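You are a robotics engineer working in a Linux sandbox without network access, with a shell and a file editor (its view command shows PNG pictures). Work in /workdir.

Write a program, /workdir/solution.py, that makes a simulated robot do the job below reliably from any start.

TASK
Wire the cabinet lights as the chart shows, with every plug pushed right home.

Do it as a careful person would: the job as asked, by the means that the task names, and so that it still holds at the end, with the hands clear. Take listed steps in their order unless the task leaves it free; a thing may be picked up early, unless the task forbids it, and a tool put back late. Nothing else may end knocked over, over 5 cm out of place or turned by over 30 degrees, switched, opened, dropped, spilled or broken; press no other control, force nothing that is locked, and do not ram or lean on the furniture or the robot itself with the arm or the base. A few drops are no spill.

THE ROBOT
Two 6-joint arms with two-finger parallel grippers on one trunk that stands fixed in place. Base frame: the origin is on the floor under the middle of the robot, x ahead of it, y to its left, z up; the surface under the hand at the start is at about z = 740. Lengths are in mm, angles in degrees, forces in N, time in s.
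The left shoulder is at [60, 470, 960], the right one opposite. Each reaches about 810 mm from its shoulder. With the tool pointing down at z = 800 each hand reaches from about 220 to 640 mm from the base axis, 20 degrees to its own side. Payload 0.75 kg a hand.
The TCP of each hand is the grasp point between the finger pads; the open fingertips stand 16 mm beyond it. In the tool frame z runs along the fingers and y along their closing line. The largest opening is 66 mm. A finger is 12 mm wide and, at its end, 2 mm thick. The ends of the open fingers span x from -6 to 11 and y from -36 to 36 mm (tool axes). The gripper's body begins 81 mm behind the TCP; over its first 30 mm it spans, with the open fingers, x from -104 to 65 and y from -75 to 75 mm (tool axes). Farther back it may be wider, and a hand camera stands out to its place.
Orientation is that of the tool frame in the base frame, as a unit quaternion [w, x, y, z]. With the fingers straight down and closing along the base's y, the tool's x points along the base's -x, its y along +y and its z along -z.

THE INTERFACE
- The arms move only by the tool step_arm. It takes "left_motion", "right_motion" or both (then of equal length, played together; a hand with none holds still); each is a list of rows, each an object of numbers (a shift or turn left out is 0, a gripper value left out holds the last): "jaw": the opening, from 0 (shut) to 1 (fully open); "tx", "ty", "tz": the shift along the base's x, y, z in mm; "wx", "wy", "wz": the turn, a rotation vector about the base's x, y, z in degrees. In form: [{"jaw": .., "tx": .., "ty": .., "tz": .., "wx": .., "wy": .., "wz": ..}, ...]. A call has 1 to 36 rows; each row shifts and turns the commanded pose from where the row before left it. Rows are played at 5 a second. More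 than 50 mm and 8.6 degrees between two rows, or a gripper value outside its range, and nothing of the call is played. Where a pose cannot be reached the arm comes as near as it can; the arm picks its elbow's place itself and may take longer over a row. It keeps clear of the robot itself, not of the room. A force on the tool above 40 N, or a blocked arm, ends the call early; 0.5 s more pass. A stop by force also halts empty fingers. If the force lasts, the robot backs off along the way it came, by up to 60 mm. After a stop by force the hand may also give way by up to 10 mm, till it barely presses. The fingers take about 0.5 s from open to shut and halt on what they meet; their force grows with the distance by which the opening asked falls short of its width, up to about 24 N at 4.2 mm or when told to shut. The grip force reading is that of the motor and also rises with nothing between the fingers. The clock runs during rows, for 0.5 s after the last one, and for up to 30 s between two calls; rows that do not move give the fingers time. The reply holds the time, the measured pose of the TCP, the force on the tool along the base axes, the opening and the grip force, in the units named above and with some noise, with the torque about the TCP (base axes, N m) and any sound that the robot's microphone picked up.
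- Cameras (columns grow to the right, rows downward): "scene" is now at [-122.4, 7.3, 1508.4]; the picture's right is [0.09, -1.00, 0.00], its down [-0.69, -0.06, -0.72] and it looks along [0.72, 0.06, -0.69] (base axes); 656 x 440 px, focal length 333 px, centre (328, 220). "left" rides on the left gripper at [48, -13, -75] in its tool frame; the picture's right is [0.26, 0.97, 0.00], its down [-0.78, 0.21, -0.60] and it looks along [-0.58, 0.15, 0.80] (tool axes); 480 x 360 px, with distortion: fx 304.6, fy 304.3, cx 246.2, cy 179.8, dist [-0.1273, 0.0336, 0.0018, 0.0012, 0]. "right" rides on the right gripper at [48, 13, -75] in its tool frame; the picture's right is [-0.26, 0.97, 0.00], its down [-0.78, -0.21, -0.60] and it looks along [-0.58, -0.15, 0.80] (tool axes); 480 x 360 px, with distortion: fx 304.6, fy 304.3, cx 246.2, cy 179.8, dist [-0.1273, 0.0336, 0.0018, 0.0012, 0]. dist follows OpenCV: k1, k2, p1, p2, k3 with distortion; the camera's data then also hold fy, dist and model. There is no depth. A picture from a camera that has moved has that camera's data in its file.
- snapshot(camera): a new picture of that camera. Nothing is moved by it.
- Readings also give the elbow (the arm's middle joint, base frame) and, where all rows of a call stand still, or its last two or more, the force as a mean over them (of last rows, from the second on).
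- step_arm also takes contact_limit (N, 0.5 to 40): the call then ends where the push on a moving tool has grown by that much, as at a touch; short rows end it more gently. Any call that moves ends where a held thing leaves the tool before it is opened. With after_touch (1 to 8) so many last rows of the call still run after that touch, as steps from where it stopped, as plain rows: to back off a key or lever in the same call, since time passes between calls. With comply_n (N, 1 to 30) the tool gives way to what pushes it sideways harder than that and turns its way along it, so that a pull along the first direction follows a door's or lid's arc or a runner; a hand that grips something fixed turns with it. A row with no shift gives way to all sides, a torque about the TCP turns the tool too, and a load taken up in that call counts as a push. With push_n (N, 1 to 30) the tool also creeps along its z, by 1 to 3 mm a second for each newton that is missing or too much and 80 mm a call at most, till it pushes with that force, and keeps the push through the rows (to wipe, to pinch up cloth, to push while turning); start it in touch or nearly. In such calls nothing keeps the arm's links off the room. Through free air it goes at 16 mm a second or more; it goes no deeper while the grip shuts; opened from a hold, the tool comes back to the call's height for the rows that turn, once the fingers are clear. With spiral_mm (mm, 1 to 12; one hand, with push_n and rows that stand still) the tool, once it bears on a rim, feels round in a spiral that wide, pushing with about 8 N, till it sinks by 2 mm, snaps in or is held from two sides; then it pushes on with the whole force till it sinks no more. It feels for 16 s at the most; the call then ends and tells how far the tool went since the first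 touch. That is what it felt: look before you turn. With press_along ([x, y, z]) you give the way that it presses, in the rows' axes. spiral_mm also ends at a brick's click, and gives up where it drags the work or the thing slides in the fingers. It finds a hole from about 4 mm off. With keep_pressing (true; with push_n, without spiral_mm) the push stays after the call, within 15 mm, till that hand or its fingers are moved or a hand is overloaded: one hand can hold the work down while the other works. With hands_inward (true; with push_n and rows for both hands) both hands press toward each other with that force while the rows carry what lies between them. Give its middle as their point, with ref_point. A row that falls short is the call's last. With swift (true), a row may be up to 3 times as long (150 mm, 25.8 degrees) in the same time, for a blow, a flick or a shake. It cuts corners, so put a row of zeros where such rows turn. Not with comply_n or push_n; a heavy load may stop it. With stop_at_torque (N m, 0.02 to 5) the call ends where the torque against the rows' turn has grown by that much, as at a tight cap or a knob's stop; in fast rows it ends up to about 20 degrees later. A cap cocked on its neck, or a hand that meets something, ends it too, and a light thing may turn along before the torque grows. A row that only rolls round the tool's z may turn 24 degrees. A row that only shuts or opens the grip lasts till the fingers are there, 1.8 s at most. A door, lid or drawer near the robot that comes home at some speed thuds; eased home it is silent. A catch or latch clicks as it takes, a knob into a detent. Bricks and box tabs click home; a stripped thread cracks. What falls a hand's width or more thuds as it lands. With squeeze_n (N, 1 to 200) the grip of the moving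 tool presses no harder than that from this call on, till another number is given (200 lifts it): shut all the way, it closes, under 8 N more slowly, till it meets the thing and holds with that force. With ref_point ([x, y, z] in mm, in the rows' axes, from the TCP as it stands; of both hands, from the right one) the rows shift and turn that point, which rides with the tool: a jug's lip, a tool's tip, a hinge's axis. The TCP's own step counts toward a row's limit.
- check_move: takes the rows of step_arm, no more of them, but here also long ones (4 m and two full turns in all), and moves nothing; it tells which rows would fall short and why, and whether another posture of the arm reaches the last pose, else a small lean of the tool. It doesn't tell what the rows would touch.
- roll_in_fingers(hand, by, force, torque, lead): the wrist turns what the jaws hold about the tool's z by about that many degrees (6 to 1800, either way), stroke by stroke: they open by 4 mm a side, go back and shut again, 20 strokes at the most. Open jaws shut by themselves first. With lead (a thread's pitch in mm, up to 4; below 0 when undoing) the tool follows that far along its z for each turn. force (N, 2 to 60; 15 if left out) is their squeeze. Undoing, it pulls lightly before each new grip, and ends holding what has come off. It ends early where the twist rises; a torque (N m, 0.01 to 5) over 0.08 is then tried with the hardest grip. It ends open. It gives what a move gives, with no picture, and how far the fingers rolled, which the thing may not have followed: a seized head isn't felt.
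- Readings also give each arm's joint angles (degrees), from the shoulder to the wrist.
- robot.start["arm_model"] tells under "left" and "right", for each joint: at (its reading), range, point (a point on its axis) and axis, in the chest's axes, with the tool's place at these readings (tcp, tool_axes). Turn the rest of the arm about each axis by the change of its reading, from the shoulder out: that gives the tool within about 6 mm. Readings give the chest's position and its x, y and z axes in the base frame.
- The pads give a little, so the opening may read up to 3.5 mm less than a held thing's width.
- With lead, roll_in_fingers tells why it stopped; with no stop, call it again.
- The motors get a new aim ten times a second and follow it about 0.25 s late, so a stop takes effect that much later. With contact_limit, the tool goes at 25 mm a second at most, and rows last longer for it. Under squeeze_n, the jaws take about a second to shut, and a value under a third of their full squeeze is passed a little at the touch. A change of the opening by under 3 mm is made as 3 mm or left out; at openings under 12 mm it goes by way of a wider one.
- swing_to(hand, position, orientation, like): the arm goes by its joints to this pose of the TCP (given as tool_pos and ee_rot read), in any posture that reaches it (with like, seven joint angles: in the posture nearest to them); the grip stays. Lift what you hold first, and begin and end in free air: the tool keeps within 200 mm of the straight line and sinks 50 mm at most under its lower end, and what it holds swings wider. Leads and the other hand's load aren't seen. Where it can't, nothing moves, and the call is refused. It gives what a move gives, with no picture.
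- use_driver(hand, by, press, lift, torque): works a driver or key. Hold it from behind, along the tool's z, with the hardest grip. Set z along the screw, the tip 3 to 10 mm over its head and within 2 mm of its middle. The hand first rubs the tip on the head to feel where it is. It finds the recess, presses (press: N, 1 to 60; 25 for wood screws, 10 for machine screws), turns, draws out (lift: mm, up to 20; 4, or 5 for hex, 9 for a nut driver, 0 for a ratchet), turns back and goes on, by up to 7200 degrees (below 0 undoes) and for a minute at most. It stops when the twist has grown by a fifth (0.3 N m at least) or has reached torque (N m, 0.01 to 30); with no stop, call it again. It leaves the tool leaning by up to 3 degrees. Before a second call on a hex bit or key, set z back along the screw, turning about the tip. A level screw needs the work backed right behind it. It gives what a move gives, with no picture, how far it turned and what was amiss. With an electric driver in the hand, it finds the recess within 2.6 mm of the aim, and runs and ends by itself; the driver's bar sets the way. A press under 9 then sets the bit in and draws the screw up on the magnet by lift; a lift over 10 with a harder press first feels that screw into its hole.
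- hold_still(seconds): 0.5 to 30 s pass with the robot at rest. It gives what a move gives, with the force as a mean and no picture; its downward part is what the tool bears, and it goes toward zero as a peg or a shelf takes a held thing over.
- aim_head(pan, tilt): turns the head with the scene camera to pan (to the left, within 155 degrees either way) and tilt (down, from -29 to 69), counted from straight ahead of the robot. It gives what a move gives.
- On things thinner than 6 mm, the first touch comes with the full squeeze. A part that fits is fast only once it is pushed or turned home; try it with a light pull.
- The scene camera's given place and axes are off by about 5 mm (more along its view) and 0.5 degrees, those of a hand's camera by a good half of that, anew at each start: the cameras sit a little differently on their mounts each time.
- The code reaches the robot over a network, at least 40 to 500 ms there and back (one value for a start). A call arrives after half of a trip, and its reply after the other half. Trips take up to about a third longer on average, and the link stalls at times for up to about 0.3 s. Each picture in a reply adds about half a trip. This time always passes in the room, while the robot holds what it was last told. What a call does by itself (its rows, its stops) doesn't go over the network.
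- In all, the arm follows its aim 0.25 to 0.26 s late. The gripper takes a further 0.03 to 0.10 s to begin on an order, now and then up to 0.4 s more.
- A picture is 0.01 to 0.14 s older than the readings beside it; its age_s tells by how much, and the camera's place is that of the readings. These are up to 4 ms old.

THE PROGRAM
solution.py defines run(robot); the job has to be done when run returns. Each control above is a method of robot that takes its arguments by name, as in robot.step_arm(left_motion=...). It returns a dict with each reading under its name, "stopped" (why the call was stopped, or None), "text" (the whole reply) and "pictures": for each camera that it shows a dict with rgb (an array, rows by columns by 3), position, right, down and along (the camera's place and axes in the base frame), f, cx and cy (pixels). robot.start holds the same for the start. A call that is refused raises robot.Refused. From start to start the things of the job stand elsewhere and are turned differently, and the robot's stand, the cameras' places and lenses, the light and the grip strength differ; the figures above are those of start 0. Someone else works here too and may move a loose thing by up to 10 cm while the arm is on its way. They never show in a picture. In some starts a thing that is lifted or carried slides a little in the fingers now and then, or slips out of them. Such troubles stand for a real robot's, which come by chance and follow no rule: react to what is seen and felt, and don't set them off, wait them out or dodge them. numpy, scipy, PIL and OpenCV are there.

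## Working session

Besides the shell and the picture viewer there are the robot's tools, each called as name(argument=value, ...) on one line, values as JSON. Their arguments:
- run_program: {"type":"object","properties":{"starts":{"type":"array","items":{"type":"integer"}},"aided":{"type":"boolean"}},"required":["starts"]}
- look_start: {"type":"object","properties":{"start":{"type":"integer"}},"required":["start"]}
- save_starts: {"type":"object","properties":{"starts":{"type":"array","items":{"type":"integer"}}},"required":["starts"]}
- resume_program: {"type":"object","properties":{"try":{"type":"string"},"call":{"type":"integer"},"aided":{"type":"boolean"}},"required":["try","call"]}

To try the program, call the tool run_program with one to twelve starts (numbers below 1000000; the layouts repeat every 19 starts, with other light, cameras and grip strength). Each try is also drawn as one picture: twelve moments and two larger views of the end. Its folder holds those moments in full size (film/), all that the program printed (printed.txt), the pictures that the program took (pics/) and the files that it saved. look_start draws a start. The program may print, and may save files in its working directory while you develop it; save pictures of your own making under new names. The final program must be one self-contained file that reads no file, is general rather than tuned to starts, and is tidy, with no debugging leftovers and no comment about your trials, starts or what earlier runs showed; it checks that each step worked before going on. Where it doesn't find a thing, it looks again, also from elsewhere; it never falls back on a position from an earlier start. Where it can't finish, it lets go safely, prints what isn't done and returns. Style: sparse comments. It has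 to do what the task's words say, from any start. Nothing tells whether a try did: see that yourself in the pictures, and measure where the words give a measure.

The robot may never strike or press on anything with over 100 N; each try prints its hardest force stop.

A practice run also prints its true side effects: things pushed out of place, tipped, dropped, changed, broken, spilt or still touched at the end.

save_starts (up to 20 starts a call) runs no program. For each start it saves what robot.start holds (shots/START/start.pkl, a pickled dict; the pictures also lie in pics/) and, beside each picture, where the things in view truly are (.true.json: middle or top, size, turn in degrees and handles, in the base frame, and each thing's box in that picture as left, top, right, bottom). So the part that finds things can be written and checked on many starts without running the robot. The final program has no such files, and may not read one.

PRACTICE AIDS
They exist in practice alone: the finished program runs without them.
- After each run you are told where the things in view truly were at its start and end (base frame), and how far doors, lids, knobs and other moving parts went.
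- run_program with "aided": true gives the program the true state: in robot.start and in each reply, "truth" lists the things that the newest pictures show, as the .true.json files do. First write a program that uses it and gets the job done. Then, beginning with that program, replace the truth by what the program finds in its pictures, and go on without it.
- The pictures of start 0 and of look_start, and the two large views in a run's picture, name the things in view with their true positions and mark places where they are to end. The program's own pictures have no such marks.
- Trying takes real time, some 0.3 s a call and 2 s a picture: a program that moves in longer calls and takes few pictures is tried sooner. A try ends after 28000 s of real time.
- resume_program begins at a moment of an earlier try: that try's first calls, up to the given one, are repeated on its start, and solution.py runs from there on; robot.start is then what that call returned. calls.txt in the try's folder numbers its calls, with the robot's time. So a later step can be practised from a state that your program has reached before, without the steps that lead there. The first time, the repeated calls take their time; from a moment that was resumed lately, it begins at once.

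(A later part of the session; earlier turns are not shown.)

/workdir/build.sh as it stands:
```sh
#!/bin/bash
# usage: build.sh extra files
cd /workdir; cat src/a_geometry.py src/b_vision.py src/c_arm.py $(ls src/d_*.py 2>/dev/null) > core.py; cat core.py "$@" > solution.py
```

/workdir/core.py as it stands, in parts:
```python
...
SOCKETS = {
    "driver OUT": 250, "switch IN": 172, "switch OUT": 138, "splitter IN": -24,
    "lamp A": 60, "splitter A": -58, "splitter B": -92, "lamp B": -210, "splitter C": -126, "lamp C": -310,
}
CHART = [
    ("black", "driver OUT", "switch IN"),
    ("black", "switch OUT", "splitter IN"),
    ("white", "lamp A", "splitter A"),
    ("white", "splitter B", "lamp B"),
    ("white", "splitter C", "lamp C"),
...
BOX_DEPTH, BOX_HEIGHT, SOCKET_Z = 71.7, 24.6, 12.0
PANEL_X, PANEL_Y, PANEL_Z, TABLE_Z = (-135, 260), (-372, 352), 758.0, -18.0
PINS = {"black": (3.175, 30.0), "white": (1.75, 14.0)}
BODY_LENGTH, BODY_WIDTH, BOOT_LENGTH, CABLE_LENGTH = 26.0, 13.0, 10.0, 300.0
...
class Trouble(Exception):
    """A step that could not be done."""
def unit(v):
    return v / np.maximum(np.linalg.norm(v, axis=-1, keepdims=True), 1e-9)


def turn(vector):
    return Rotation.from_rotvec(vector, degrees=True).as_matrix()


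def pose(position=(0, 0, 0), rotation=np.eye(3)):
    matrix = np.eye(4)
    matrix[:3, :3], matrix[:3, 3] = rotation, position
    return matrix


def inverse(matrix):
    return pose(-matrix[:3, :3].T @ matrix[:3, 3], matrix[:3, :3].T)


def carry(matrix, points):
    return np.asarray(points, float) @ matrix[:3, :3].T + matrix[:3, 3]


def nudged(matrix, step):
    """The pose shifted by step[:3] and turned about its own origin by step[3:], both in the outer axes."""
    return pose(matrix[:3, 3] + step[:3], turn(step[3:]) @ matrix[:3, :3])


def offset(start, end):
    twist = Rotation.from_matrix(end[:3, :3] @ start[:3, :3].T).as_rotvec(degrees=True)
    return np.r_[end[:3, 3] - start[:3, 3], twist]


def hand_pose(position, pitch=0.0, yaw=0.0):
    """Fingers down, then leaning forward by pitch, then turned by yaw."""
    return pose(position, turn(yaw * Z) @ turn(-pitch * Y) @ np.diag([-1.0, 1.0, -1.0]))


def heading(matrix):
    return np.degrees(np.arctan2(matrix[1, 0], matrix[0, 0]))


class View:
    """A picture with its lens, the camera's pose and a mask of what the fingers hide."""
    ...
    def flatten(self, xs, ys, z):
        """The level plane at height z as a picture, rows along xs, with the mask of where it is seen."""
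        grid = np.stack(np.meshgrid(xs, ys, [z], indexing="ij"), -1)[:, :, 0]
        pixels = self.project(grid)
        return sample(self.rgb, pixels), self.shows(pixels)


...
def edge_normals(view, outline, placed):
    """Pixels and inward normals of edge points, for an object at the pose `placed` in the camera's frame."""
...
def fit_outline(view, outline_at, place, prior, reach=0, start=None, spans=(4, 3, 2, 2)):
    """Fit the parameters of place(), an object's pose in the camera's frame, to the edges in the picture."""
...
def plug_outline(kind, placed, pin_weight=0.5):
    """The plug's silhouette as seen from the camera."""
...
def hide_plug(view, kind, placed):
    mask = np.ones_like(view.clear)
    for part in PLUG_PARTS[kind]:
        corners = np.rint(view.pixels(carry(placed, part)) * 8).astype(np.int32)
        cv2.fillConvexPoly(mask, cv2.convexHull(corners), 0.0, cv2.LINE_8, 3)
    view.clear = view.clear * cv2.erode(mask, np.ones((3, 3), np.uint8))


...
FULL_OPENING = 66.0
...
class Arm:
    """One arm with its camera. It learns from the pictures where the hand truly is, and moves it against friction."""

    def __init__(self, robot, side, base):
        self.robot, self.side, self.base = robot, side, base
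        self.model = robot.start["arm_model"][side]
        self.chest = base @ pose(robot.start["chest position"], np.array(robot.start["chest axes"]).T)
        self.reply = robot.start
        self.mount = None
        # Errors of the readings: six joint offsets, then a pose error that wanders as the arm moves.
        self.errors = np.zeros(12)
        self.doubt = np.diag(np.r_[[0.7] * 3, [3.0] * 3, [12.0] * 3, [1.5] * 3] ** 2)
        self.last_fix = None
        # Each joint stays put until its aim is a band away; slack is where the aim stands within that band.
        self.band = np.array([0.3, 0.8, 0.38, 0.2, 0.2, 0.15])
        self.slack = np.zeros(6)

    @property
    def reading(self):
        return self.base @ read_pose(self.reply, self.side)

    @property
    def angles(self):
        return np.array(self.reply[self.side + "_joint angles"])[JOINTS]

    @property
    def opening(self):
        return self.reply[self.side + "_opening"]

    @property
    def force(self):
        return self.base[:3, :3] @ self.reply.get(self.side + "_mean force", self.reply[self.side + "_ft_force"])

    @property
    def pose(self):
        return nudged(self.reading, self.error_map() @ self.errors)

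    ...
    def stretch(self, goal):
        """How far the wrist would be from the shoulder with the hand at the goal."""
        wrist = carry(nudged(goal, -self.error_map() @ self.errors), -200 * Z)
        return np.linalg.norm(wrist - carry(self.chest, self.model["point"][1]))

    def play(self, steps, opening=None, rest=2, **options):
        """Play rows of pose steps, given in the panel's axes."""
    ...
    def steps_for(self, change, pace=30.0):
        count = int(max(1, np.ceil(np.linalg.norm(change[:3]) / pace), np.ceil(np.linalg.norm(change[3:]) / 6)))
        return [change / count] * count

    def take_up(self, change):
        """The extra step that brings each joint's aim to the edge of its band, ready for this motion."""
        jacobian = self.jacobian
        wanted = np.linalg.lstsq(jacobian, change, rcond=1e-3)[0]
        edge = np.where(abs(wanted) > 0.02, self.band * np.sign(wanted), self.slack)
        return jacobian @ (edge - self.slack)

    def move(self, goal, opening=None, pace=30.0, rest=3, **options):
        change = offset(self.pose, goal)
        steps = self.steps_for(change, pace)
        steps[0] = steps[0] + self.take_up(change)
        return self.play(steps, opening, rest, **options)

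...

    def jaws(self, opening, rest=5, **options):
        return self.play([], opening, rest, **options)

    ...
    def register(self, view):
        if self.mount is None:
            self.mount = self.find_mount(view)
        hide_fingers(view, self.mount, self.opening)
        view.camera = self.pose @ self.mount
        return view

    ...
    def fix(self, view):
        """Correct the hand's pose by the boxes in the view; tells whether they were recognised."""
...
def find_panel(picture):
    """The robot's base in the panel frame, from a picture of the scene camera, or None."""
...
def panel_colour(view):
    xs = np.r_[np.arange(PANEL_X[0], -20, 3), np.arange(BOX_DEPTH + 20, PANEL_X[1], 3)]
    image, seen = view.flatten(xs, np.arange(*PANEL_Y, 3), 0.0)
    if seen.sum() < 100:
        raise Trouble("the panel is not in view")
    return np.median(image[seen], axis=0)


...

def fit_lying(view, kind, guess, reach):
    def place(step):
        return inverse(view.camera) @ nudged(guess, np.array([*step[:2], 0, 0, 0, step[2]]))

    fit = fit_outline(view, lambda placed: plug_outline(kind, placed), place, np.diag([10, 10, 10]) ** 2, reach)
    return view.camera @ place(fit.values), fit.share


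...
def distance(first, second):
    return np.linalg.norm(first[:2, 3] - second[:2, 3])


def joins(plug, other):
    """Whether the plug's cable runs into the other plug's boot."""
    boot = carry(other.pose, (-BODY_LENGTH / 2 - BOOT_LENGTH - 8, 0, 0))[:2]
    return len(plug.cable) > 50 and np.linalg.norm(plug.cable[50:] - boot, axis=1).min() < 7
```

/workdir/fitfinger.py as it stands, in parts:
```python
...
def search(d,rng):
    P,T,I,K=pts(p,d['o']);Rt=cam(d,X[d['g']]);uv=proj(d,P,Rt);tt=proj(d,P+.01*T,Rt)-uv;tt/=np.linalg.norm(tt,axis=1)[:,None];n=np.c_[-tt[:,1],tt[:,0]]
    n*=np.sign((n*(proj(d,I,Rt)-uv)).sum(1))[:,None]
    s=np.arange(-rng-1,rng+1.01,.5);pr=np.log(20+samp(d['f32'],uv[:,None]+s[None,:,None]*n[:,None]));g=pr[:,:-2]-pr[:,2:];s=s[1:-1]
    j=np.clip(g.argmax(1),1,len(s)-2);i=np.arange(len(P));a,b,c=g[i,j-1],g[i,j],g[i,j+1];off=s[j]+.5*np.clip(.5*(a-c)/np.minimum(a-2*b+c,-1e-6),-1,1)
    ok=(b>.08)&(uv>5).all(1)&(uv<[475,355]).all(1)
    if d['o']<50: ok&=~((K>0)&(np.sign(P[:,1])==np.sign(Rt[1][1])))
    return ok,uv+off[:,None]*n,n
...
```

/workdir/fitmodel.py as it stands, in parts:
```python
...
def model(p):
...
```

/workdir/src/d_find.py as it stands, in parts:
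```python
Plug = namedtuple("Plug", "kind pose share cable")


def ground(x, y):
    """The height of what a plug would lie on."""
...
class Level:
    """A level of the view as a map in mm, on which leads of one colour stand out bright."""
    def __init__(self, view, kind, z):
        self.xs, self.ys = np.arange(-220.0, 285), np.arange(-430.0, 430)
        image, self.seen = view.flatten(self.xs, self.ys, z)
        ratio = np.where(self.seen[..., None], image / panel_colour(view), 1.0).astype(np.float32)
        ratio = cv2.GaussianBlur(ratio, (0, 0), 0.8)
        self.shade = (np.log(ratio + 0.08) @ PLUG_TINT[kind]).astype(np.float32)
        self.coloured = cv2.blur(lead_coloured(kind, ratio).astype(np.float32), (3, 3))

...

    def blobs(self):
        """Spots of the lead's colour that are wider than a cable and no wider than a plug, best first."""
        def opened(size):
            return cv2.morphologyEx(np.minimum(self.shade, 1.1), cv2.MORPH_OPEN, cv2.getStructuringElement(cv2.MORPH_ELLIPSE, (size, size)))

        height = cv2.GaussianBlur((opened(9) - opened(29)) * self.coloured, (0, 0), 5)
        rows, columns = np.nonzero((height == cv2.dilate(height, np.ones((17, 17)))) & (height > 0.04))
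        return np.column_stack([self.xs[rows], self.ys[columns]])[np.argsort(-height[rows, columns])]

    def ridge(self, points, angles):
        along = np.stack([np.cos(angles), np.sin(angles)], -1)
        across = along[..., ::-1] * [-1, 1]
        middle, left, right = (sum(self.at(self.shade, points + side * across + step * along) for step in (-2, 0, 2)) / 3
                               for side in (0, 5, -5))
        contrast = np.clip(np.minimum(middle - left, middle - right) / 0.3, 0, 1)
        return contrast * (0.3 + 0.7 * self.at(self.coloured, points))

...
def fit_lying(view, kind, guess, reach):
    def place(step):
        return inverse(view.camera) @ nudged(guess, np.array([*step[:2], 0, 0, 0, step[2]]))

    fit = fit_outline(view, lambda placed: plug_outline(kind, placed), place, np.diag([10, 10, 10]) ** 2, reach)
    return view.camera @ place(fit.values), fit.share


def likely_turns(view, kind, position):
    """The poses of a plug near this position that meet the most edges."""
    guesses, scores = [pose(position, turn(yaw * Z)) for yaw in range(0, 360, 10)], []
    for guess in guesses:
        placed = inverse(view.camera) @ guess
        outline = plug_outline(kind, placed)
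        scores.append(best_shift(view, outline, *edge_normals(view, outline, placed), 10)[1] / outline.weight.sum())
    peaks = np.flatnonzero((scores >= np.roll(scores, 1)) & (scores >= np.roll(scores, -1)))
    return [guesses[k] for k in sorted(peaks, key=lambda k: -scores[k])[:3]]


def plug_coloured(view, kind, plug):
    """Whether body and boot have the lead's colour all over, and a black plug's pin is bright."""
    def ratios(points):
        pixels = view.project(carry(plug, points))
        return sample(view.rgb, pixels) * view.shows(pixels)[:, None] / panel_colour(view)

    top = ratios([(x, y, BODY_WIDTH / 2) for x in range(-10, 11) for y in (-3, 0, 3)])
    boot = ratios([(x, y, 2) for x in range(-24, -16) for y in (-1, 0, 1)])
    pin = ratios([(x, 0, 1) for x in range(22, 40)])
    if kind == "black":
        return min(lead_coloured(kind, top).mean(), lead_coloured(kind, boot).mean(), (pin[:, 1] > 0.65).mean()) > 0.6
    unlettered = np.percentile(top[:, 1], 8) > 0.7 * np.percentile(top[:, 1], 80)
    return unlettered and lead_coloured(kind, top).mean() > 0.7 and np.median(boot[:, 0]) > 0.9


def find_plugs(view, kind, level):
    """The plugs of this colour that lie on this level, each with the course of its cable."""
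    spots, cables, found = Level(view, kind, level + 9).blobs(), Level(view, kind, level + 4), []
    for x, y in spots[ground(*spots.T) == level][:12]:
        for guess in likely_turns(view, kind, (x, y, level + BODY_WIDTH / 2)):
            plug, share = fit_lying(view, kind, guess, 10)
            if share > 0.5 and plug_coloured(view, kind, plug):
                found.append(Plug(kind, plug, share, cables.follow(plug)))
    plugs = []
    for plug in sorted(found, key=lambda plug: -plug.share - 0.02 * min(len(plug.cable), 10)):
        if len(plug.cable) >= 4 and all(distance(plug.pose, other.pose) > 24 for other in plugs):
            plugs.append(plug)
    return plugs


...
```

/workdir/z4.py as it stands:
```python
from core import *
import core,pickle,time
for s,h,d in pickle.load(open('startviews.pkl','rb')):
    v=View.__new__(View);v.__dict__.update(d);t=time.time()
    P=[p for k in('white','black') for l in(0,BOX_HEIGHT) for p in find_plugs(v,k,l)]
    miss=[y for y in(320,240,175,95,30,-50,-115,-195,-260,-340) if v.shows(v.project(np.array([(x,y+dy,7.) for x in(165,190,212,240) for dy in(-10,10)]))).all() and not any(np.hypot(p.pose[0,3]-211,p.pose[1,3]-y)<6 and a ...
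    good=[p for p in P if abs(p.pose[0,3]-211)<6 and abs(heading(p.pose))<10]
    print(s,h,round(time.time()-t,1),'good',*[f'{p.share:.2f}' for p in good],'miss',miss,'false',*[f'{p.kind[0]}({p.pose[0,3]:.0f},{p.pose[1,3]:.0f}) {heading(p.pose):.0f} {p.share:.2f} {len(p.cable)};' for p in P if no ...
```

View /workdir/v/m.png

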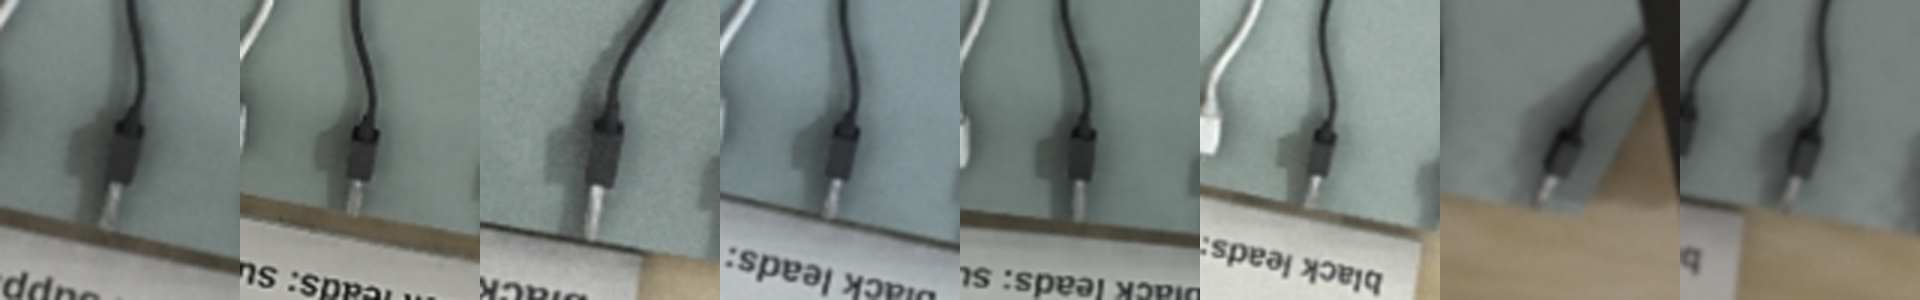

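```bash
cd /workdir; python3 - <<'E'
p='/workdir/src/d_find.py';s=open(p).read()
s=s.replace("            return cv2.morphologyEx(self.shade, cv2.MORPH_OPEN,","            return cv2.morphologyEx(np.minimum(self.shade, 1.1), cv2.MORPH_OPEN,")
s=s.replace("* self.coloured, (0, 0), 4)","* self.coloured, (0, 0), 5)")
s=s.replace("*edge_normals(view, outline, placed), 20)[1]","*edge_normals(view, outline, placed), 10)[1]").replace("fit_lying(view, kind, guess, 20)","fit_lying(view, kind, guess, 10)")
open(p,'w').write(s)
E
./build.sh; python3 z4.py
```

```text
0 left 3.5 good 0.93 0.92 0.91 miss [] false
0 right 4.7 good 0.81 0.70 0.69 miss [] false
1 left 4.0 good 0.89 0.93 0.91 0.88 miss [] false b(21,204) 179 0.58 51;
1 right 4.9 good 0.89 0.84 0.80 0.77 miss [] false
2 left 3.3 good 0.91 0.82 miss [95] false b(194,92) -166 0.50 79;
2 right 4.1 good 0.95 0.92 0.87 0.76 miss [] false
3 left 3.8 good 0.88 0.93 0.92 0.85 miss [] false
3 right 4.7 good 0.95 0.91 0.81 0.79 miss [] false b(19,-262) -179 0.55 29;
4 left 3.5 good 0.93 0.91 miss [240] false b(195,237) -165 0.55 8;
4 right 4.4 good 0.87 0.80 0.73 miss [] false
5 left 3.8 good 0.90 0.96 0.94 miss [95] false w(8,229) -101 0.52 26; b(192,92) -166 0.64 79;
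5 right 4.3 good 0.91 0.84 0.83 miss [] false
6 left 3.7 good 0.79 0.94 0.93 0.93 0.92 miss [] false w(44,227) -91 0.67 25;
6 right 4.3 good 0.86 0.85 0.83 0.68 miss [] false w(8,-325) -95 0.53 61;
7 left 3.4 good 0.92 0.88 miss [95] false b(200,93) -168 0.59 79;
7 right 4.3 good 0.95 0.92 0.89 0.77 miss [] false
9 left 2.9 good 0.90 0.86 miss [240] false
9 right 5.1 good 0.86 0.78 0.84 0.74 0.65 miss [] false w(14,-340) -101 0.53 21;
10 left 3.8 good 0.92 0.91 0.90 miss [] false
10 right 4.8 good 0.89 0.86 0.78 0.78 miss [] false
11 left 4.5 good 0.80 0.89 0.86 0.91 miss [95] false
11 right 5.0 good 0.87 0.84 0.77 0.74 miss [] false
12 left 4.9 good 0.88 0.94 0.93 miss [95] false b(193,92) -168 0.52 79;
12 right 5.0 good 0.90 0.86 0.82 0.69 0.60 miss [] false
13 left 4.3 good 0.82 0.97 0.95 0.87 miss [95] false w(64,89) -2 0.51 10;
14 left 4.7 good 0.83 0.90 0.88 0.95 miss [95] false w(44,321) 100 0.71 46; w(60,255) -91 0.54 17; b(20,204) 175 0.50 52;
15 left 4.4 good 0.79 0.97 0.95 0.90 miss [] false w(60,256) -92 0.54 17; b(60,-160) -1 0.51 7;
15 right 4.2 good 0.93 0.85 0.84 miss [] false
16 left 4.4 good 0.83 0.81 0.78 miss [320, 240, 175] false w(205,32) -0 0.77 19; w(60,260) -92 0.53 16; w(9,138) -90 0.59 7; b(205,173) 2 0.85 79;
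17 left 4.5 good 0.95 0.94 0.94 0.93 miss [] false
18 left 4.3 good 0.89 0.88 0.86 miss [95] false b(193,92) -166 0.52 79;
```

```bash
cd /workdir; python3 - <<'E'
p='/workdir/src/d_find.py';s=open(p).read()
a=s.index("    def blobs");b=s.index("    def ridge")
s=s[:a]+'''    def likely_plugs(self):
        """Places and headings where the map looks like a plug's body with its boot, best first."""
        shade, responses = np.clip(self.shade, *SHADE_RANGE[self.kind]), []
        yaws, (u, v) = np.arange(0, 360, 10), np.mgrid[-32:33, -32:33]
        for angle in np.radians(yaws):
            x, y = u * np.cos(angle) + v * np.sin(angle), abs(v * np.cos(angle) - u * np.sin(angle))
            inside = (abs(x) < 13) & (y < 6.5) | (x < 0) & (x > -27) & (y < 3.5)
            around = (abs(x) < 24) & (y < 15) & ((y > 9) | (x > 16))
            responses.append(cv2.filter2D(shade, -1, inside / inside.sum() - around / around.sum()))
        best = np.max(responses, axis=0) * cv2.blur(self.coloured, (9, 9))
        rows, columns = np.nonzero((best == cv2.dilate(best, np.ones((15, 15)))) & (best > 0.08))
        turns = yaws[np.array(responses)[:, rows, columns].argmax(0)]
        return np.column_stack([self.xs[rows], self.ys[columns], turns])[np.argsort(-best[rows, columns])]

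'''+s[b:]
s=s.replace("        self.xs, self.ys = np.arange(-220.0, 285)","        self.kind, self.xs, self.ys = kind, np.arange(-220.0, 285)")
s=s.replace('"kind pose share cable")\n','"kind pose share cable")\nSHADE_RANGE = {"black": (0.5, 1.15), "white": (0.0, 0.7)}\n')
a=s.index("def likely_turns");b=s.index("def plug_coloured");s=s[:a]+s[b:]
s=s.replace('''Level(view, kind, level + 9).blobs()''','''Level(view, kind, level + 8).likely_plugs()''')
s=s.replace('''    for x, y in spots[ground(*spots.T) == level][:12]:
        for guess in likely_turns(view, kind, (x, y, level + BODY_WIDTH / 2)):
            plug, share = fit_lying(view, kind, guess, 10)
''','''    for x, y, yaw in spots[ground(*spots.T[:2]) == level][:12]:
        for swing in (0, -12, 12, 180, 168, 192):
            plug, share = fit_lying(view, kind, pose((x, y, level + BODY_WIDTH / 2), turn((yaw + swing) * Z)), 5)
''')
open(p,'w').write(s)
E
sed -i 's/-211,p.pose\[1,3\]-y)<6/-209,p.pose[1,3]-y)<7/; s/p.pose\[0,3\]-211)<6/p.pose[0,3]-209)<7/' z4.py
./build.sh; python3 z4.py
```

```text
0 left 5.9 good 0.95 0.93 0.92 miss [] false
0 right 5.9 good 0.81 0.72 0.69 miss [] false
1 left 6.5 good 0.90 0.93 0.92 0.90 miss [] false
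1 right 6.0 good 0.90 0.86 0.81 0.80 miss [] false
2 left 6.3 good 0.91 0.90 0.89 miss [] false w(64,82) 91 0.56 46;
2 right 5.8 good 0.98 0.92 0.88 0.76 miss [] false b(-3,-323) -96 0.56 66;
3 left 6.6 good 0.89 0.95 0.92 0.90 miss [] false
3 right 6.4 good 0.97 0.92 0.83 0.81 miss [] false w(61,63) 85 0.52 26; b(20,-262) -177 0.55 28;
4 left 6.2 good 0.94 0.94 0.93 miss [] false
4 right 5.6 good 0.87 0.80 0.73 miss [] false
5 left 6.5 good 0.90 0.98 0.96 0.96 miss [] false w(8,229) -101 0.53 26;
5 right 5.8 good 0.91 0.84 0.83 miss [] false
6 left 6.3 good 0.80 0.96 0.95 0.93 0.93 miss [] false w(7,228) -88 0.51 4;
6 right 5.8 good 0.88 0.85 0.85 0.68 miss [] false
7 left 6.1 good 0.98 0.92 0.89 miss [] false w(62,62) 105 0.63 43;
7 right 5.9 good 0.95 0.94 0.89 0.79 miss [] false
9 left 5.4 good 0.94 0.91 0.88 miss [] false
9 right 6.1 good 0.86 0.86 0.78 0.76 0.69 miss [] false
10 left 5.8 good 0.92 0.91 0.90 miss [] false
10 right 5.6 good 0.89 0.84 0.78 0.78 miss [] false
11 left 6.4 good 0.81 0.94 0.91 0.90 0.94 miss [] false
11 right 6.4 good 0.87 0.85 0.77 0.74 0.61 miss [] false b(20,12) -179 0.54 10;
12 left 6.9 good 0.88 0.95 0.93 0.92 miss [] false
12 right 5.9 good 0.90 0.89 0.82 0.72 0.62 miss [] false
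13 left 6.0 good 0.80 0.97 0.95 0.93 0.92 miss [] false b(16,214) -178 0.53 54;
14 left 6.5 good 0.83 0.93 0.91 0.91 0.96 miss [] false w(44,321) 101 0.69 49; b(20,204) 175 0.53 52;
15 left 6.4 good 0.79 0.97 0.95 0.95 miss [] false b(60,-160) -1 0.51 7;
15 right 5.3 good 0.93 0.85 0.84 miss [] false
16 left 6.9 good 0.79 0.86 0.85 0.84 0.82 miss [] false w(9,245) 87 0.55 26; w(9,138) -90 0.59 7;
17 left 6.7 good 0.97 0.96 0.95 0.94 miss [] false
18 left 6.8 good 0.94 0.92 0.91 0.88 miss [] false
```

```bash
cd /workdir; python3 - <<'E'
p='/workdir/src/c_arm.py';s=open(p).read()
s=s.replace('''        self.robot, self.side, self.base = robot, side, base
        self.model = robot.start["arm_model"][side]
        self.chest = base @ pose(robot.start["chest position"], np.array(robot.start["chest axes"]).T)
''','''        self.robot, self.side, self.base = robot, side, base
        self.sign = 1 if side == "left" else -1
        self.model = robot.start["arm_model"][side]
''')
s=s.replace("np.array([0.3, 0.8, 0.38, 0.2, 0.2, 0.15])","np.array([0.2, 0.75, 0.27, 0.12, 0.14, 0.12])")
s=s.replace('''    @property
    def reading(self):''','''    @property
    def chest(self):
        return self.base @ pose(self.robot.start["chest position"], np.array(self.robot.start["chest axes"]).T)

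    @property
    def shoulder(self):
        return carry(self.chest, self.model["point"][1])

    @property
    def reading(self):''')
s=s.replace("np.linalg.norm(wrist - carry(self.chest, self.model[\"point\"][1]))","np.linalg.norm(wrist - self.shoulder)")
a=s.index("    def move(");b=s.index("    def jaws(")
s=s[:a]+'''    def move(self, *goals, opening=None, pace=30.0, **options):
        """Move through these poses."""
        legs = [offset(start, end) for start, end in zip((self.pose, *goals), goals)]
        steps = [step for leg in legs for step in self.steps_for(leg, pace)]
        steps[0] = steps[0] + self.take_up(legs[0])
        for first in range(0, len(steps), 32):
            self.play(steps[first:first + 32], opening, 3, **options)
            if self.reply["stopped"]:
                raise Trouble(f"the {self.side} hand was stopped on its way")

    def travel(self, goal, height, **options):
        """Rise to the height, cross over and sink to the goal."""
        start = self.pose
        over = [pose((*place[:2, 3], max(place[2, 3], height)), place[:3, :3]) for place in (start, goal)]
        self.move(*over[int(start[2, 3] > height - 5):], *[goal] * int(goal[2, 3] < height), **options)

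    def settle(self, goal, within, opening=None):
        """Move until the hand is at the goal."""
        for _ in range(4):
            self.move(goal, opening=opening)
            miss = offset(self.pose, goal)
            if np.linalg.norm(miss[:3]) < within and np.linalg.norm(miss[3:]) < within:
                break

    def press(self, direction, force, rows, **options):
        direction = self.base[:3, :3].T @ unit(direction)
        return self.play([], None, rows, push_n=force, press_along=direction.tolist(), **options)

    def rebase(self, base):
        """Take the panel's new place, to be confirmed by a wide search."""
        self.base, self.last_fix = base, None
        self.doubt[6:, 6:] += np.diag(np.repeat([5.0, 0.7], 3) ** 2)

'''+s[b:]
open(p,'w').write(s)

p='/workdir/src/d_find.py';s=open(p).read()
a=s.index("def fit_lying");b=s.index("def plug_coloured")
s=s[:a]+'''def fit_plug(view, kind, guess, doubt, reach):
    """Fit a plug whose pose may be off the guess by this much along and about its own axes."""
    free = np.flatnonzero(doubt)

    def place(values):
        step = np.eye(6)[:, free] @ values
        return guess @ pose(step[:3], turn(step[3:]))

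    fit = fit_outline(view, lambda placed: plug_outline(kind, placed), lambda values: inverse(view.camera) @ place(values),
                      np.diag(np.array(doubt, float)[free] ** 2), reach)
    return place(fit.values), fit.share


def along_ray(view, plug, scale):
    eye = view.camera[:3, 3]
    return pose(eye + scale * (plug[:3, 3] - eye), plug[:3, :3])


def ray_scale(view, plug, z):
    """The factor on the plug's distance from the camera that puts it at height z."""
    return (view.camera[2, 3] - z) / (view.camera[2, 3] - plug[2, 3])


'''+s[b:]
s=s.replace("plug, share = fit_lying(view, kind, pose((x, y, level + BODY_WIDTH / 2), turn((yaw + swing) * Z)), 5)","guess = pose((x, y, level + BODY_WIDTH / 2), turn((yaw + swing) * Z))\n            plug, share = fit_plug(view, kind, guess, (10, 10, 0, 0, 0, 10), 5)")
open(p,'w').write(s)
E
cat > src/e_task.py <<'E'
HEEL, TOE = np.array([7.9, 0, 16.2]), np.array([-1.8, 0, 16.2])
GRIPPER_CORNERS = np.array([(x, y, -81) for x in (-104, 65) for y in (-75, 75)])
REACH, CLEAR_Z, CARRY_Z = 590.0, 110.0, 75.0
STEEPEST_PITCH, FLATTEST_PITCH = 20, 40


def pin_tip(kind):
    return (BODY_LENGTH / 2 + PINS[kind][1]) * X


def plug_at(kind, socket, depth, rise=0.0):
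    """The pose of a plug whose pin is this deep in the socket."""
    return pose(np.array([depth, SOCKETS[socket], SOCKET_Z + rise]) - pin_tip(kind))


def grasp_pose(plug, pitch, lift=0.0):
    """The hand astride the plug's body, its fingertips this high over what the plug lies on."""
    hand = hand_pose((0, 0, 0), pitch, heading(plug))
    hand[:3, 3] = carry(plug, (-8, 0, 0)) + (lift - BODY_WIDTH / 2) * Z - hand[:3, :3] @ HEEL
    return hand


def clears_chart(hand):
    x, _, z = carry(hand, GRIPPER_CORNERS).T
    return (x < PANEL_X[1] + 5 + 0.5 * (z - TABLE_Z)).all()


def least_pitch(arm, plug):
    """The least lean of the fingers with which this arm can take the plug, or None."""
    for pitch in range(4, FLATTEST_PITCH + 1, 2):
        if clears_chart(grasp_pose(plug, pitch)) and arm.stretch(grasp_pose(plug, pitch, 25)) < REACH:
            return pitch
    return None


def within_reach(arm, goal):
    while arm.stretch(goal) > REACH - 10:
        goal = nudged(goal, np.r_[5 * unit(arm.shoulder - carry(goal, -200 * Z)), 0, 0, 0])
    return goal


class Grip:
    """A plug between an arm's fingers."""

    def __init__(self, arm, kind, lying):
        self.arm, self.kind = arm, kind
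        view = arm.look()
        level = arm.pose[:3, :3] @ turn(np.degrees(np.arcsin(arm.pose[2, 0])) * Y) @ np.diag([-1.0, 1.0, -1.0])
        centred = lying[:3, 3] - arm.pose[:3, 1] * carry(inverse(arm.pose), lying[:3, 3])[1]
        seen, share = fit_plug(view, kind, pose(centred, level), (4, 0.6, 3, 0, 0.3, 0.4), 14)
        if share < 0.4:
            raise Trouble("no plug shows between the fingers")
        # The plug's known height calibrates its apparent size.
        self.scale = ray_scale(view, seen, lying[2, 3])
        self.held = inverse(arm.pose) @ along_ray(view, seen, self.scale)

    @property
    def pose(self):
        return self.arm.pose @ self.held

    def hand_for(self, plug):
        return plug @ inverse(self.held)

    def check(self):
        if not 9 < self.arm.opening < 15:
            raise Trouble("the plug has left the fingers")

    def look(self):
        """Measure the plug in the fingers and the hand over the boxes; tells whether the boxes were recognised."""
        self.check()
        view = self.arm.look()
        guess = along_ray(view, self.pose, 1 / self.scale)
        seen, share = fit_plug(view, self.kind, guess, (0.7, 0.3, 0.7, 0, 0.7, 0.3), 0)
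        slid, slid_share = fit_plug(view, self.kind, guess, (4, 0.4, 4, 0, 8, 0.4), 16)
        if slid_share > share + 0.15:
            seen, share = slid, slid_share
        if share < 0.35:
            raise Trouble("the plug lies askew in the fingers")
        self.held = inverse(self.arm.pose) @ along_ray(view, seen, self.scale)
        hide_plug(view, self.kind, inverse(view.camera) @ seen)
        return self.arm.fix(view)

    def tip(self, socket):
        return carry(self.pose, pin_tip(self.kind)) - [0, SOCKETS[socket], SOCKET_Z]


class Job:
    def __init__(self, robot):
        self.robot, self.seated, self.grip = robot, set(), None
        base = find_panel(robot.start["pictures"]["scene"])
        base = self.search_panel() if base is None else base
        self.arms = [Arm(robot, side, base) for side in ("left", "right")]
        for arm in self.arms:
            arm.register(View(robot.start["pictures"][arm.side]))

    def search_panel(self):
        for aim in (None, (0, 48), (20, 45), (-20, 45), (0, 60)):
            if aim:
                self.robot.aim_head(pan=aim[0], tilt=aim[1])
            base = find_panel(self.robot.snapshot(camera="scene")["pictures"]["scene"])
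            if base is not None:
                return base
        raise Trouble("the light panel is not to be seen")

    def other(self, arm):
        return self.arms[arm.side == "left"]

    def nearer_arm(self, y):
        return min(self.arms, key=lambda arm: abs(arm.shoulder[1] - y))

    def park(self, arm):
        goal = arm.base @ hand_pose((330, 430 * arm.sign, PANEL_Z + 240))
        if distance(goal, arm.pose) > 40:
            arm.travel(goal, goal[2, 3] - 60, pace=40)

    def overlook(self, arm, x, y, pitch=0):
        self.park(self.other(arm))
        arm.travel(within_reach(arm, hand_pose((x, y, 180), pitch)), CLEAR_Z, opening=FULL_OPENING)
        view = arm.look()
        if not arm.fix(view):
            raise Trouble("the boxes are not where they were")
        return view

    def choose(self, plugs, sockets, wired):
        """The plug to take next and its socket, or None."""
        plugs = [plug for plug in plugs if plug.share > 0.6
                 and all(distance(plug.pose, plug_at(plug.kind, name, PINS[plug.kind][1])) > 12 for name in self.seated)]
        options = []
        for plug in plugs:
            mates = [other for other in plugs if other is not plug and (joins(plug, other) or joins(other, plug))]
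            y = plug.pose[1, 3]
            if wired:
                start = plug_at(plug.kind, wired, -BOOT_LENGTH)
                if not mates and distance(plug.pose, start) < CABLE_LENGTH and len(plug.cable) and plug.cable[:, 0].min() < BOX_DEPTH + 10:
                    options.append((abs(y - SOCKETS[wired]), plug, sockets[0]))
                continue
            far = abs(y - np.mean([SOCKETS[name] for name in sockets]))
            if not mates:
                options.append((far + 400, plug, min(sockets, key=lambda name: abs(SOCKETS[name] - y))))
                continue
            # Keeping the ends in their order, and the loose end well to the side, lets the cable lie in a plain loop.
            side = np.sign(y - mates[0].pose[1, 3])
            socket = max(sockets, key=lambda name: side * SOCKETS[name])
            aside = side * (SOCKETS[socket] - mates[0].pose[1, 3])
            lean = min(least_pitch(arm, plug.pose) or 60 for arm in self.arms)
            far = abs((y + mates[0].pose[1, 3]) / 2 - np.mean([SOCKETS[name] for name in sockets]))
            options.append((max(aside - 70, 2 * (70 - aside)) + 3 * lean + 3 * far, plug, socket))
        return min(options, key=lambda option: option[0])[1:] if options else None

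    def find(self, kind, sockets, wired):
        middle = np.mean([SOCKETS[name] for name in sockets + [wired] * bool(wired)]) * 0.9 + 0
        middle = self.lane
        for x, y, pitch in ((50, middle, 0), (-20, middle, -22), (50, middle + 130, 0), (50, middle - 130, 0)):
            view = self.overlook(self.nearer_arm(y), x, y, pitch)
            for level in (0.0, BOX_HEIGHT, TABLE_Z):
                choice = self.choose(find_plugs(view, kind, level), sockets, wired)
                if choice:
                    return choice
        raise Trouble(f"no loose {kind} plug is to be seen")

    def grasp(self, arm, plug, pitch):
        kind, lying, height = plug.kind, plug.pose, plug.pose[2, 3]
        arm.travel(within_reach(arm, grasp_pose(lying, pitch, 55)), CLEAR_Z, opening=36)
        for lift, reach in ((18, 18), (5, 10)):
            view = arm.look()
            seen, share = fit_plug(view, kind, lying, (8, 8, 3, 0, 0, 8), reach)
            if share < 0.5:
                raise Trouble("the plug is not where it was")
            lying = along_ray(view, seen, ray_scale(view, seen, height))
            arm.settle(grasp_pose(lying, pitch, lift), 2.0, 28)
        arm.press(-Z, 3, 8)
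        above = carry(arm.pose, HEEL)[2] - (height - BODY_WIDTH / 2)
        if abs(above) < 6:
            arm.errors[8] -= above
            lying = nudged(lying, np.r_[above * np.tan(np.radians(33 + pitch)) * -lying[:3, 0], 0, 0, 0])
        arm.jaws(0, 6)
        if not 9 < arm.opening < 15:
            raise Trouble("the fingers did not close on the plug alone")
        self.grip = Grip(arm, kind, lying)

    def release(self, arm):
        self.grip = None
        arm.jaws(25, 4)
        arm.move(nudged(arm.pose, np.r_[-45 * arm.pose[:3, 2], 0, 0, 0]))

    def set_down(self, place):
        grip = self.grip
        grip.arm.travel(grip.hand_for(nudged(place, np.r_[0, 0, 6, 0, 0, 0])), grip.arm.pose[2, 3], pace=15)
        grip.arm.press(-Z, 3, 6)
        self.release(grip.arm)

    def bring_nearer(self, arm, plug, pitch):
        place = plug.pose
        while (least_pitch(arm, place) or 90) > 10 and distance(place, plug.pose) < 80:
            place = nudged(place, np.r_[5 * unit((arm.shoulder - place[:3, 3]) * [2, 1, 0]), 0, 0, 0])
        self.grasp(arm, plug, pitch)
        arm.move(nudged(arm.pose, np.r_[0, 0, 15, 0, 0, 0]))
        self.set_down(place)

    def carry_over(self, socket):
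        grip, arm = self.grip, self.grip.arm
        above = grip.hand_for(plug_at(grip.kind, socket, -14, 38))
        arm.travel(within_reach(arm, above), CARRY_Z, pace=18)
        if not grip.look():
            raise Trouble("the socket is not where it was")
        arm.settle(grip.hand_for(plug_at(grip.kind, socket, -11)), 2.0)

    def hold_panel(self, holder, beside):
        """Press the panel down and back with shut fingers, on a bare spot as near to the work as is safe."""
        x = 105 if holder.side == "left" else -60
        lean = turn(-25 * holder.sign * X) @ hand_pose((0, 0, 0))[:3, :3]
        spots = [pose((x + shift, beside + holder.sign * aside, 26), lean)
                 for aside in range(200, 520, 30) for shift in (0, 25)]
        spots = [spot for spot in spots if -300 < spot[1, 3] < 320 and holder.stretch(spot) < REACH - 25]
        if not spots:
            raise Trouble("the panel cannot be held")
        holder.travel(within_reach(holder, spots[0] @ pose(-100 * Z)), CLEAR_Z + 30, opening=0)
        view = holder.look()
        holder.fix(view)
        for spot in spots:
            x, y, _ = carry(spot, 26 * Z)
            image, seen = view.flatten(x + np.arange(-14.0, 15), y + np.arange(-14.0, 15), 0.0)
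            low, high = np.percentile(image[..., 0] / panel_colour(view)[0], (2, 98))
            if seen.all() and low > 0.52 and high < 1.3 * max(low, 0.95):
                holder.move(spot @ pose(-50 * Z), spot)
                holder.press(np.array([-0.3, 0, -1]), 20, 12, comply_n=2, keep_pressing=True)
                return
        raise Trouble("there is no bare spot to hold the panel by")

    def enter(self, socket):
        """Line the pin up with the hole and put its tip in."""
        grip, arm = self.grip, self.grip.arm
        for depth in (-7, -4.5, -3, -2, -2, -2):
            grip.look()
            tip = grip.tip(socket)
            if tip[0] > -5 and np.linalg.norm(tip[1:]) < 0.8:
                break
            arm.move(grip.hand_for(plug_at(grip.kind, socket, depth)))
        arm.move(grip.hand_for(plug_at(grip.kind, socket, 6)), pace=2.5)
        arm.press(X, 7, 8, comply_n=1)
        grip.look()
        if grip.tip(socket)[0] < 3.5:
            arm.press(X, 10, 10, spiral_mm=4)
            grip.look()
            if grip.tip(socket)[0] < 3.5:
                raise Trouble("the pin does not find the hole")

    def push_home(self, socket):
        grip, snapped = self.grip, False
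        for force in (14, 19, 23, 26, 27):
            reply = grip.arm.press(X, force, 14, comply_n=1)
            snapped = snapped or "snap" in reply["text"]
            grip.check()
            if reply["stopped"]:
                break
            if snapped:
                grip.look()
                if grip.tip(socket)[0] > PINS[grip.kind][1] - 2.5:
                    return
        raise Trouble("the plug does not go home")

    def connect(self, kind, sockets, wired):
        """Put a plug into one of these sockets; wired is the socket that holds the lead's other end, if any."""
        plug, socket = self.find(kind, sockets, wired)
        self.lane = plug.pose[1, 3]
        goal = grasp_pose(plug_at(kind, socket, PINS[kind][1]), 10)
        arm = min(self.arms, key=lambda arm: max(least_pitch(arm, plug.pose) or 90, 10)
                  + 100 * (arm.stretch(goal) > REACH - 20) + 0.01 * arm.stretch(goal))
        pitch = least_pitch(arm, plug.pose)
        if pitch is None:
            raise Trouble("the plug is out of reach")
        if distance(arm.pose, plug.pose) > distance(self.other(arm).pose, plug.pose) or arm.last_fix is None:
            self.overlook(arm, 20, plug.pose[1, 3])
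        if pitch > STEEPEST_PITCH:
            self.bring_nearer(arm, plug, pitch)
            return
        self.grasp(arm, plug, pitch)
        self.carry_over(socket)
        self.hold_panel(self.other(arm), SOCKETS[socket])
        self.enter(socket)
        self.push_home(socket)
        self.release(arm)
        self.seated.add(socket)
        self.park(self.other(arm))

    def recover(self):
        if self.grip:
            self.release(self.grip.arm)
        for arm in self.arms:
            if 0 < arm.opening < 20:
                self.release(arm)
            self.park(arm)
        base = self.search_panel()
        for arm in self.arms:
            arm.rebase(base)

    def wire(self):
        for arm in self.arms:
            self.park(arm)
        for arm in self.arms[::-1]:
            self.overlook(arm, 0, 170 * arm.sign)
        for number, (kind, *ends) in enumerate(CHART):
            self.lane = 280 - 145 * number
            for _ in range(5):
                sockets = [name for name in ends if name not in self.seated]
                if not sockets:
                    break
                try:
                    self.connect(kind, sockets, next((name for name in ends if name in self.seated), None))
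                except Trouble as trouble:
                    print("trouble:", trouble)
                    self.recover()
        for arm in self.arms:
            self.park(arm)


def run(robot):
    job = Job(robot)
    job.wire()
    print("seated:", len(job.seated))
E
cat > build.sh <<'E'
#!/bin/bash
cd /workdir; cat src/[a-e]_*.py > core.py; cat core.py "$@" > solution.py
E
cat > devhook.py <<'E'


import pickle,sys
np.set_printoptions(precision=1,suppress=True,linewidth=220)
_T=open('trace.txt','w')
_S={'n':0,'t':0,'truth':None}
def _tr(*a): print(f"[{_S['n']} {_S['t']:.0f}]",*a,file=_T,flush=True)
class _Log:
    def __init__(s, r):
        s._r = r; s.start = r.start; s.Refused = r.Refused; s._f = open('log.pkl', 'wb')
        pickle.dump(('start', {}, r.start), s._f)
    def __getattr__(s, name):
        def call(**k):
            o = getattr(s._r, name)(**k);_S['n']+=1;_S['t']=o.get('time_s',_S['t'])
            pickle.dump((name, k, o), s._f); s._f.flush()
            if name=='snapshot' and o.get('truth'): _S['truth']=o['truth']
            if name=='step_arm':
                x=[l for l in o['text'].split('\n') if not l.startswith(('left','right','chest','head ','time','stops so'))]
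                h='left' if 'left_motion' in k else 'right'
                if 'push_n' in k: _tr('   press',h,k['push_n'],o[h+'_tool_pos'],o.get(h+'_mean force'),o[h+'_moment'],*x)
                elif x: _tr('   !!',h,*x)
            return o
        return call
def _wrap(cls,name,after):
    f=getattr(cls,name)
    def g(s,*a,**k):
        try: r=f(s,*a,**k)
        except Trouble as e: _tr(name,'TROUBLE',e);raise
        after(s,r,*a,**k);return r
    setattr(cls,name,g)
def _p(P): return f'{P[:3,3]} {heading(P):.0f}'
def _true(kind,P,arm):
    T=_S['truth']
    if not T or 'org' not in _S: return ''
    c=carry(P,(PINS[kind][1]/2-5,0,0));L=[np.array(t['centre'])-_S['org'] for t in T if t['name']==kind+' plug']
    return 'err '+str(c-min(L,key=lambda q:np.linalg.norm(q-c))) if L else ''
_fp=find_plugs
def find_plugs(view,kind,level):
    P=_fp(view,kind,level);_tr('plugs',level,*[f'{_p(p.pose)} {p.share:.2f} {len(p.cable)} {[j for j,q in enumerate(P) if q is not p and joins(p,q)]};' for p in P])
    pickle.dump((_S['n'],kind,level,dict(view.__dict__,rgb=view.rgb.astype(np.uint8),clear=view.clear.astype(np.uint8))),_V);_V.flush();return P
_V=open('views.pkl','wb')
_fit=fit_plug
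def fit_plug(view,kind,guess,doubt,reach):
    r=_fit(view,kind,guess,doubt,reach)
    if sys._getframe(1).f_code.co_name!='find_plugs':
        _tr('    fit',offset(guess,r[0]),f'{r[1]:.2f}')
        pickle.dump((_S['n'],kind,r[0],dict(view.__dict__,rgb=view.rgb.astype(np.uint8),clear=view.clear.astype(np.uint8))),_V);_V.flush()
    return r
_fx=Arm.fix
def _fix(s,v):
    p=s.pose;r=_fx(s,v);_tr('    fix',s.side,r,offset(p,s.pose));return r
Arm.fix=_fix
_wrap(Arm,'settle',lambda s,r,g,*a,**k:_tr('    settle',offset(g,s.pose)))
_wrap(Job,'find',lambda s,r,*a:_tr('FIND',a,_p(r[0].pose),r[1]))
_wrap(Job,'grasp',lambda s,r,arm,plug,pitch,*a:_tr('grasp',arm.side,pitch,arm.opening,'scale %.3f'%s.grip.scale,s.grip.held[:3,3],_true(plug.kind,s.grip.pose,arm)))
_wrap(Grip,'look',lambda s,r,*a:_tr('  look',r,'held',s.held[:3,3],'tip',carry(s.pose,pin_tip(s.kind)),offset(np.eye(4),s.pose)[3:],_true(s.kind,s.pose,s.arm)))
for _n in ('carry_over','hold_panel','enter','push_home','release','bring_nearer','recover','connect'):
    _wrap(Job,_n,lambda s,r,*a,_n=_n,**k:_tr(_n,'done'))
_run=run
def run(robot):
    t=robot.start.get('truth')
    if t:
        b=[x for x in t if x['name']=='light panel'][0]['centre'];_S['org']=np.array([b[0]-63,b[1]+10,758.])
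    _run(_Log(robot))
E
./build.sh devhook.py; python3 -c "import ast;ast.parse(open('/workdir/solution.py').read())"
```

```text
(no output)
```

run_program(starts=[0,9], aided=true)

```text
start 0: the program ran to its end; ended at 831 s after 446 calls; force stops 0; side effects: none; picture: runs/007_start0/film.png
truly, at the start (base frame, mm): black lead middle [463.0, 350.0, 761.0]; black plug middle [562.0, 390.0, 764.0], turned -90.0 degrees; black plug middle [562.0, 310.0, 764.0], turned -90.0 degrees; black lead middle [463.0, 205.0, 761.0]; black plug middle [562.0, 245.0, 764.0], turned -90.0 degrees; black plug middle [562.0, 165.0, 764.0], turned -90.0 degrees; white lead middle [463.0, 60.0, 761.0]; white plug middle [554.0, 100.0, 764.0], turned -90.0 degrees; white plug middle [554.0, 20.0, 764.0], turned -90.0 degrees; white lead middle [463.0, -85.0, 761.0]; white plug middle [554.0, -45.0, 764.0], turned -90.0 degrees; white plug middle [554.0, -125.0, 764.0], turned -90.0 degrees; white lead middle [463.0, -230.0, 761.0]; white plug middle [554.0, -190.0, 764.0], turned -90.0 degrees; white plug middle [554.0, -270.0, 764.0], turned -90.0 degrees; light panel middle [403.0, 60.0, 762.0], turned -90.0 degrees
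truly, at the end (base frame, mm): black lead middle [307.0, 347.0, 774.0]; black plug middle [444.0, 319.0, 771.0], turned -116.0 degrees; black plug middle [312.0, 263.0, 765.0], turned -123.0 degrees; black lead middle [234.0, 249.0, 781.0]; black plug middle [338.0, 209.0, 771.0], turned -89.0 degrees; white lead middle [381.0, 107.0, 776.0]; white plug middle [315.0, 109.0, 770.0], turned -84.0 degrees; white plug middle [506.0, 11.0, 764.0], turned 52.0 degrees; white lead middle [265.0, -63.0, 778.0]; white plug middle [329.0, -21.0, 771.0], turned -90.0 degrees; white plug middle [319.0, -110.0, 768.0], turned 33.0 degrees; white lead middle [350.0, -178.0, 763.0]; white plug middle [329.0, -139.0, 771.0], turned -90.0 degrees; white plug middle [504.0, -226.0, 764.0], turned -120.0 degrees; rubber mallet middle [590.0, -523.0, 889.0], turned 90.0 degrees; orange t-shirt middle [437.0, 598.0, 784.0], its own corners (two of the hem, then the upper outer ends) [[429.0, 692.0, 743.0], [456.0, 588.0, 742.0], [309.0, 679.0, 752.0], [497.0, 667.0, 741.0]], the middle of its top edge [405.0, 488.0, 745.0], 12% lying open
trouble: the pin does not find the hole
trouble: the plug does not go home
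trouble: the plug is not where it was
trouble: no plug shows between the fingers
trouble: no plug shows between the fingers
trouble: the plug is not where it was
trouble: the plug is not where it was
trouble: no plug shows between the fingers
trouble: no plug shows between the fingers
trouble: the pin does not find the hole
trouble: the plug is not where it was
trouble: the plug is not where it was
trouble: the plug is not where it was
trouble: the plug is not where it was
trouble: the pin does not find the hole
trouble: no plug shows between the fingers
trouble: the plug lies askew in the fingers
trouble: the boxes are not where they were
trouble: the boxes are not where they were
trouble: the boxes are not where they were
trouble: the boxes are not where they were
trouble: the boxes are not where they were
trouble: the boxes are not where they were
seated: 2

start 9: the program ran to its end; ended at 992 s after 519 calls; force stops 1, the hardest at 40 N; side effects: none; picture: runs/007_start9/film.png
truly, at the start (base frame, mm): black lead middle [513.0, 300.0, 761.0]; black plug middle [612.0, 340.0, 764.0], turned -90.0 degrees; black plug middle [612.0, 260.0, 764.0], turned -90.0 degrees; black lead middle [513.0, 155.0, 761.0]; black plug middle [612.0, 195.0, 764.0], turned -90.0 degrees; black plug middle [612.0, 115.0, 764.0], turned -90.0 degrees; white lead middle [513.0, 10.0, 761.0]; white plug middle [604.0, 50.0, 764.0], turned -90.0 degrees; white plug middle [604.0, -30.0, 764.0], turned -90.0 degrees; white lead middle [513.0, -135.0, 761.0]; white plug middle [604.0, -95.0, 764.0], turned -90.0 degrees; white plug middle [604.0, -175.0, 764.0], turned -90.0 degrees; white lead middle [513.0, -280.0, 761.0]; white plug middle [604.0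, -240.0, 764.0], turned -90.0 degrees; white plug middle [604.0, -320.0, 764.0], turned -90.0 degrees; light panel middle [453.0, 10.0, 762.0], turned -90.0 degrees
truly, at the end (base frame, mm): black lead middle [359.0, 262.0, 778.0]; black plug middle [494.0, 272.0, 771.0], turned -105.0 degrees; black plug middle [387.0, 192.0, 771.0], turned -90.0 degrees; black lead middle [357.0, 196.0, 779.0]; black plug middle [359.0, 279.0, 767.0], turned -68.0 degrees; black plug middle [509.0, 171.0, 771.0], turned -96.0 degrees; white lead middle [510.0, 14.0, 761.0]; white plug middle [597.0, 46.0, 764.0], turned -96.0 degrees; white plug middle [604.0, -30.0, 764.0], turned -92.0 degrees; white lead middle [286.0, -147.0, 768.0]; white plug middle [379.0, -72.0, 771.0], turned -90.0 degrees; white plug middle [346.0, -200.0, 768.0], turned -70.0 degrees; white lead middle [350.0, -224.0, 772.0]; white plug middle [374.0, -107.0, 771.0], turned 92.0 degrees; white plug middle [379.0, -290.0, 771.0], turned -90.0 degrees; orange t-shirt middle [487.0, 548.0, 784.0], its own corners (two of the hem, then the upper outer ends) [[479.0, 642.0, 743.0], [506.0, 538.0, 742.0], [359.0, 629.0, 752.0], [547.0, 617.0, 741.0]], the middle of its top edge [456.0, 438.0, 745.0], 12% lying open
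trouble: no plug shows between the fingers
trouble: no plug shows between the fingers
trouble: no plug shows between the fingers
trouble: the pin does not find the hole
trouble: the plug is not where it was
trouble: the plug is not where it was
trouble: the plug is not where it was
trouble: the plug is not where it was
trouble: no loose black plug is to be seen
trouble: no plug shows between the fingers
trouble: no plug shows between the fingers
trouble: no plug shows between the fingers
trouble: no plug shows between the fingers
trouble: no plug shows between the fingers
trouble: no plug shows between the fingers
trouble: no plug shows between the fingers
trouble: no plug shows between the fingers
trouble: the pin does not find the hole
trouble: the plug is not where it was
trouble: the plug does not go home
trouble: no plug shows between the fingers
trouble: no plug shows between the fingers
seated: 3
```

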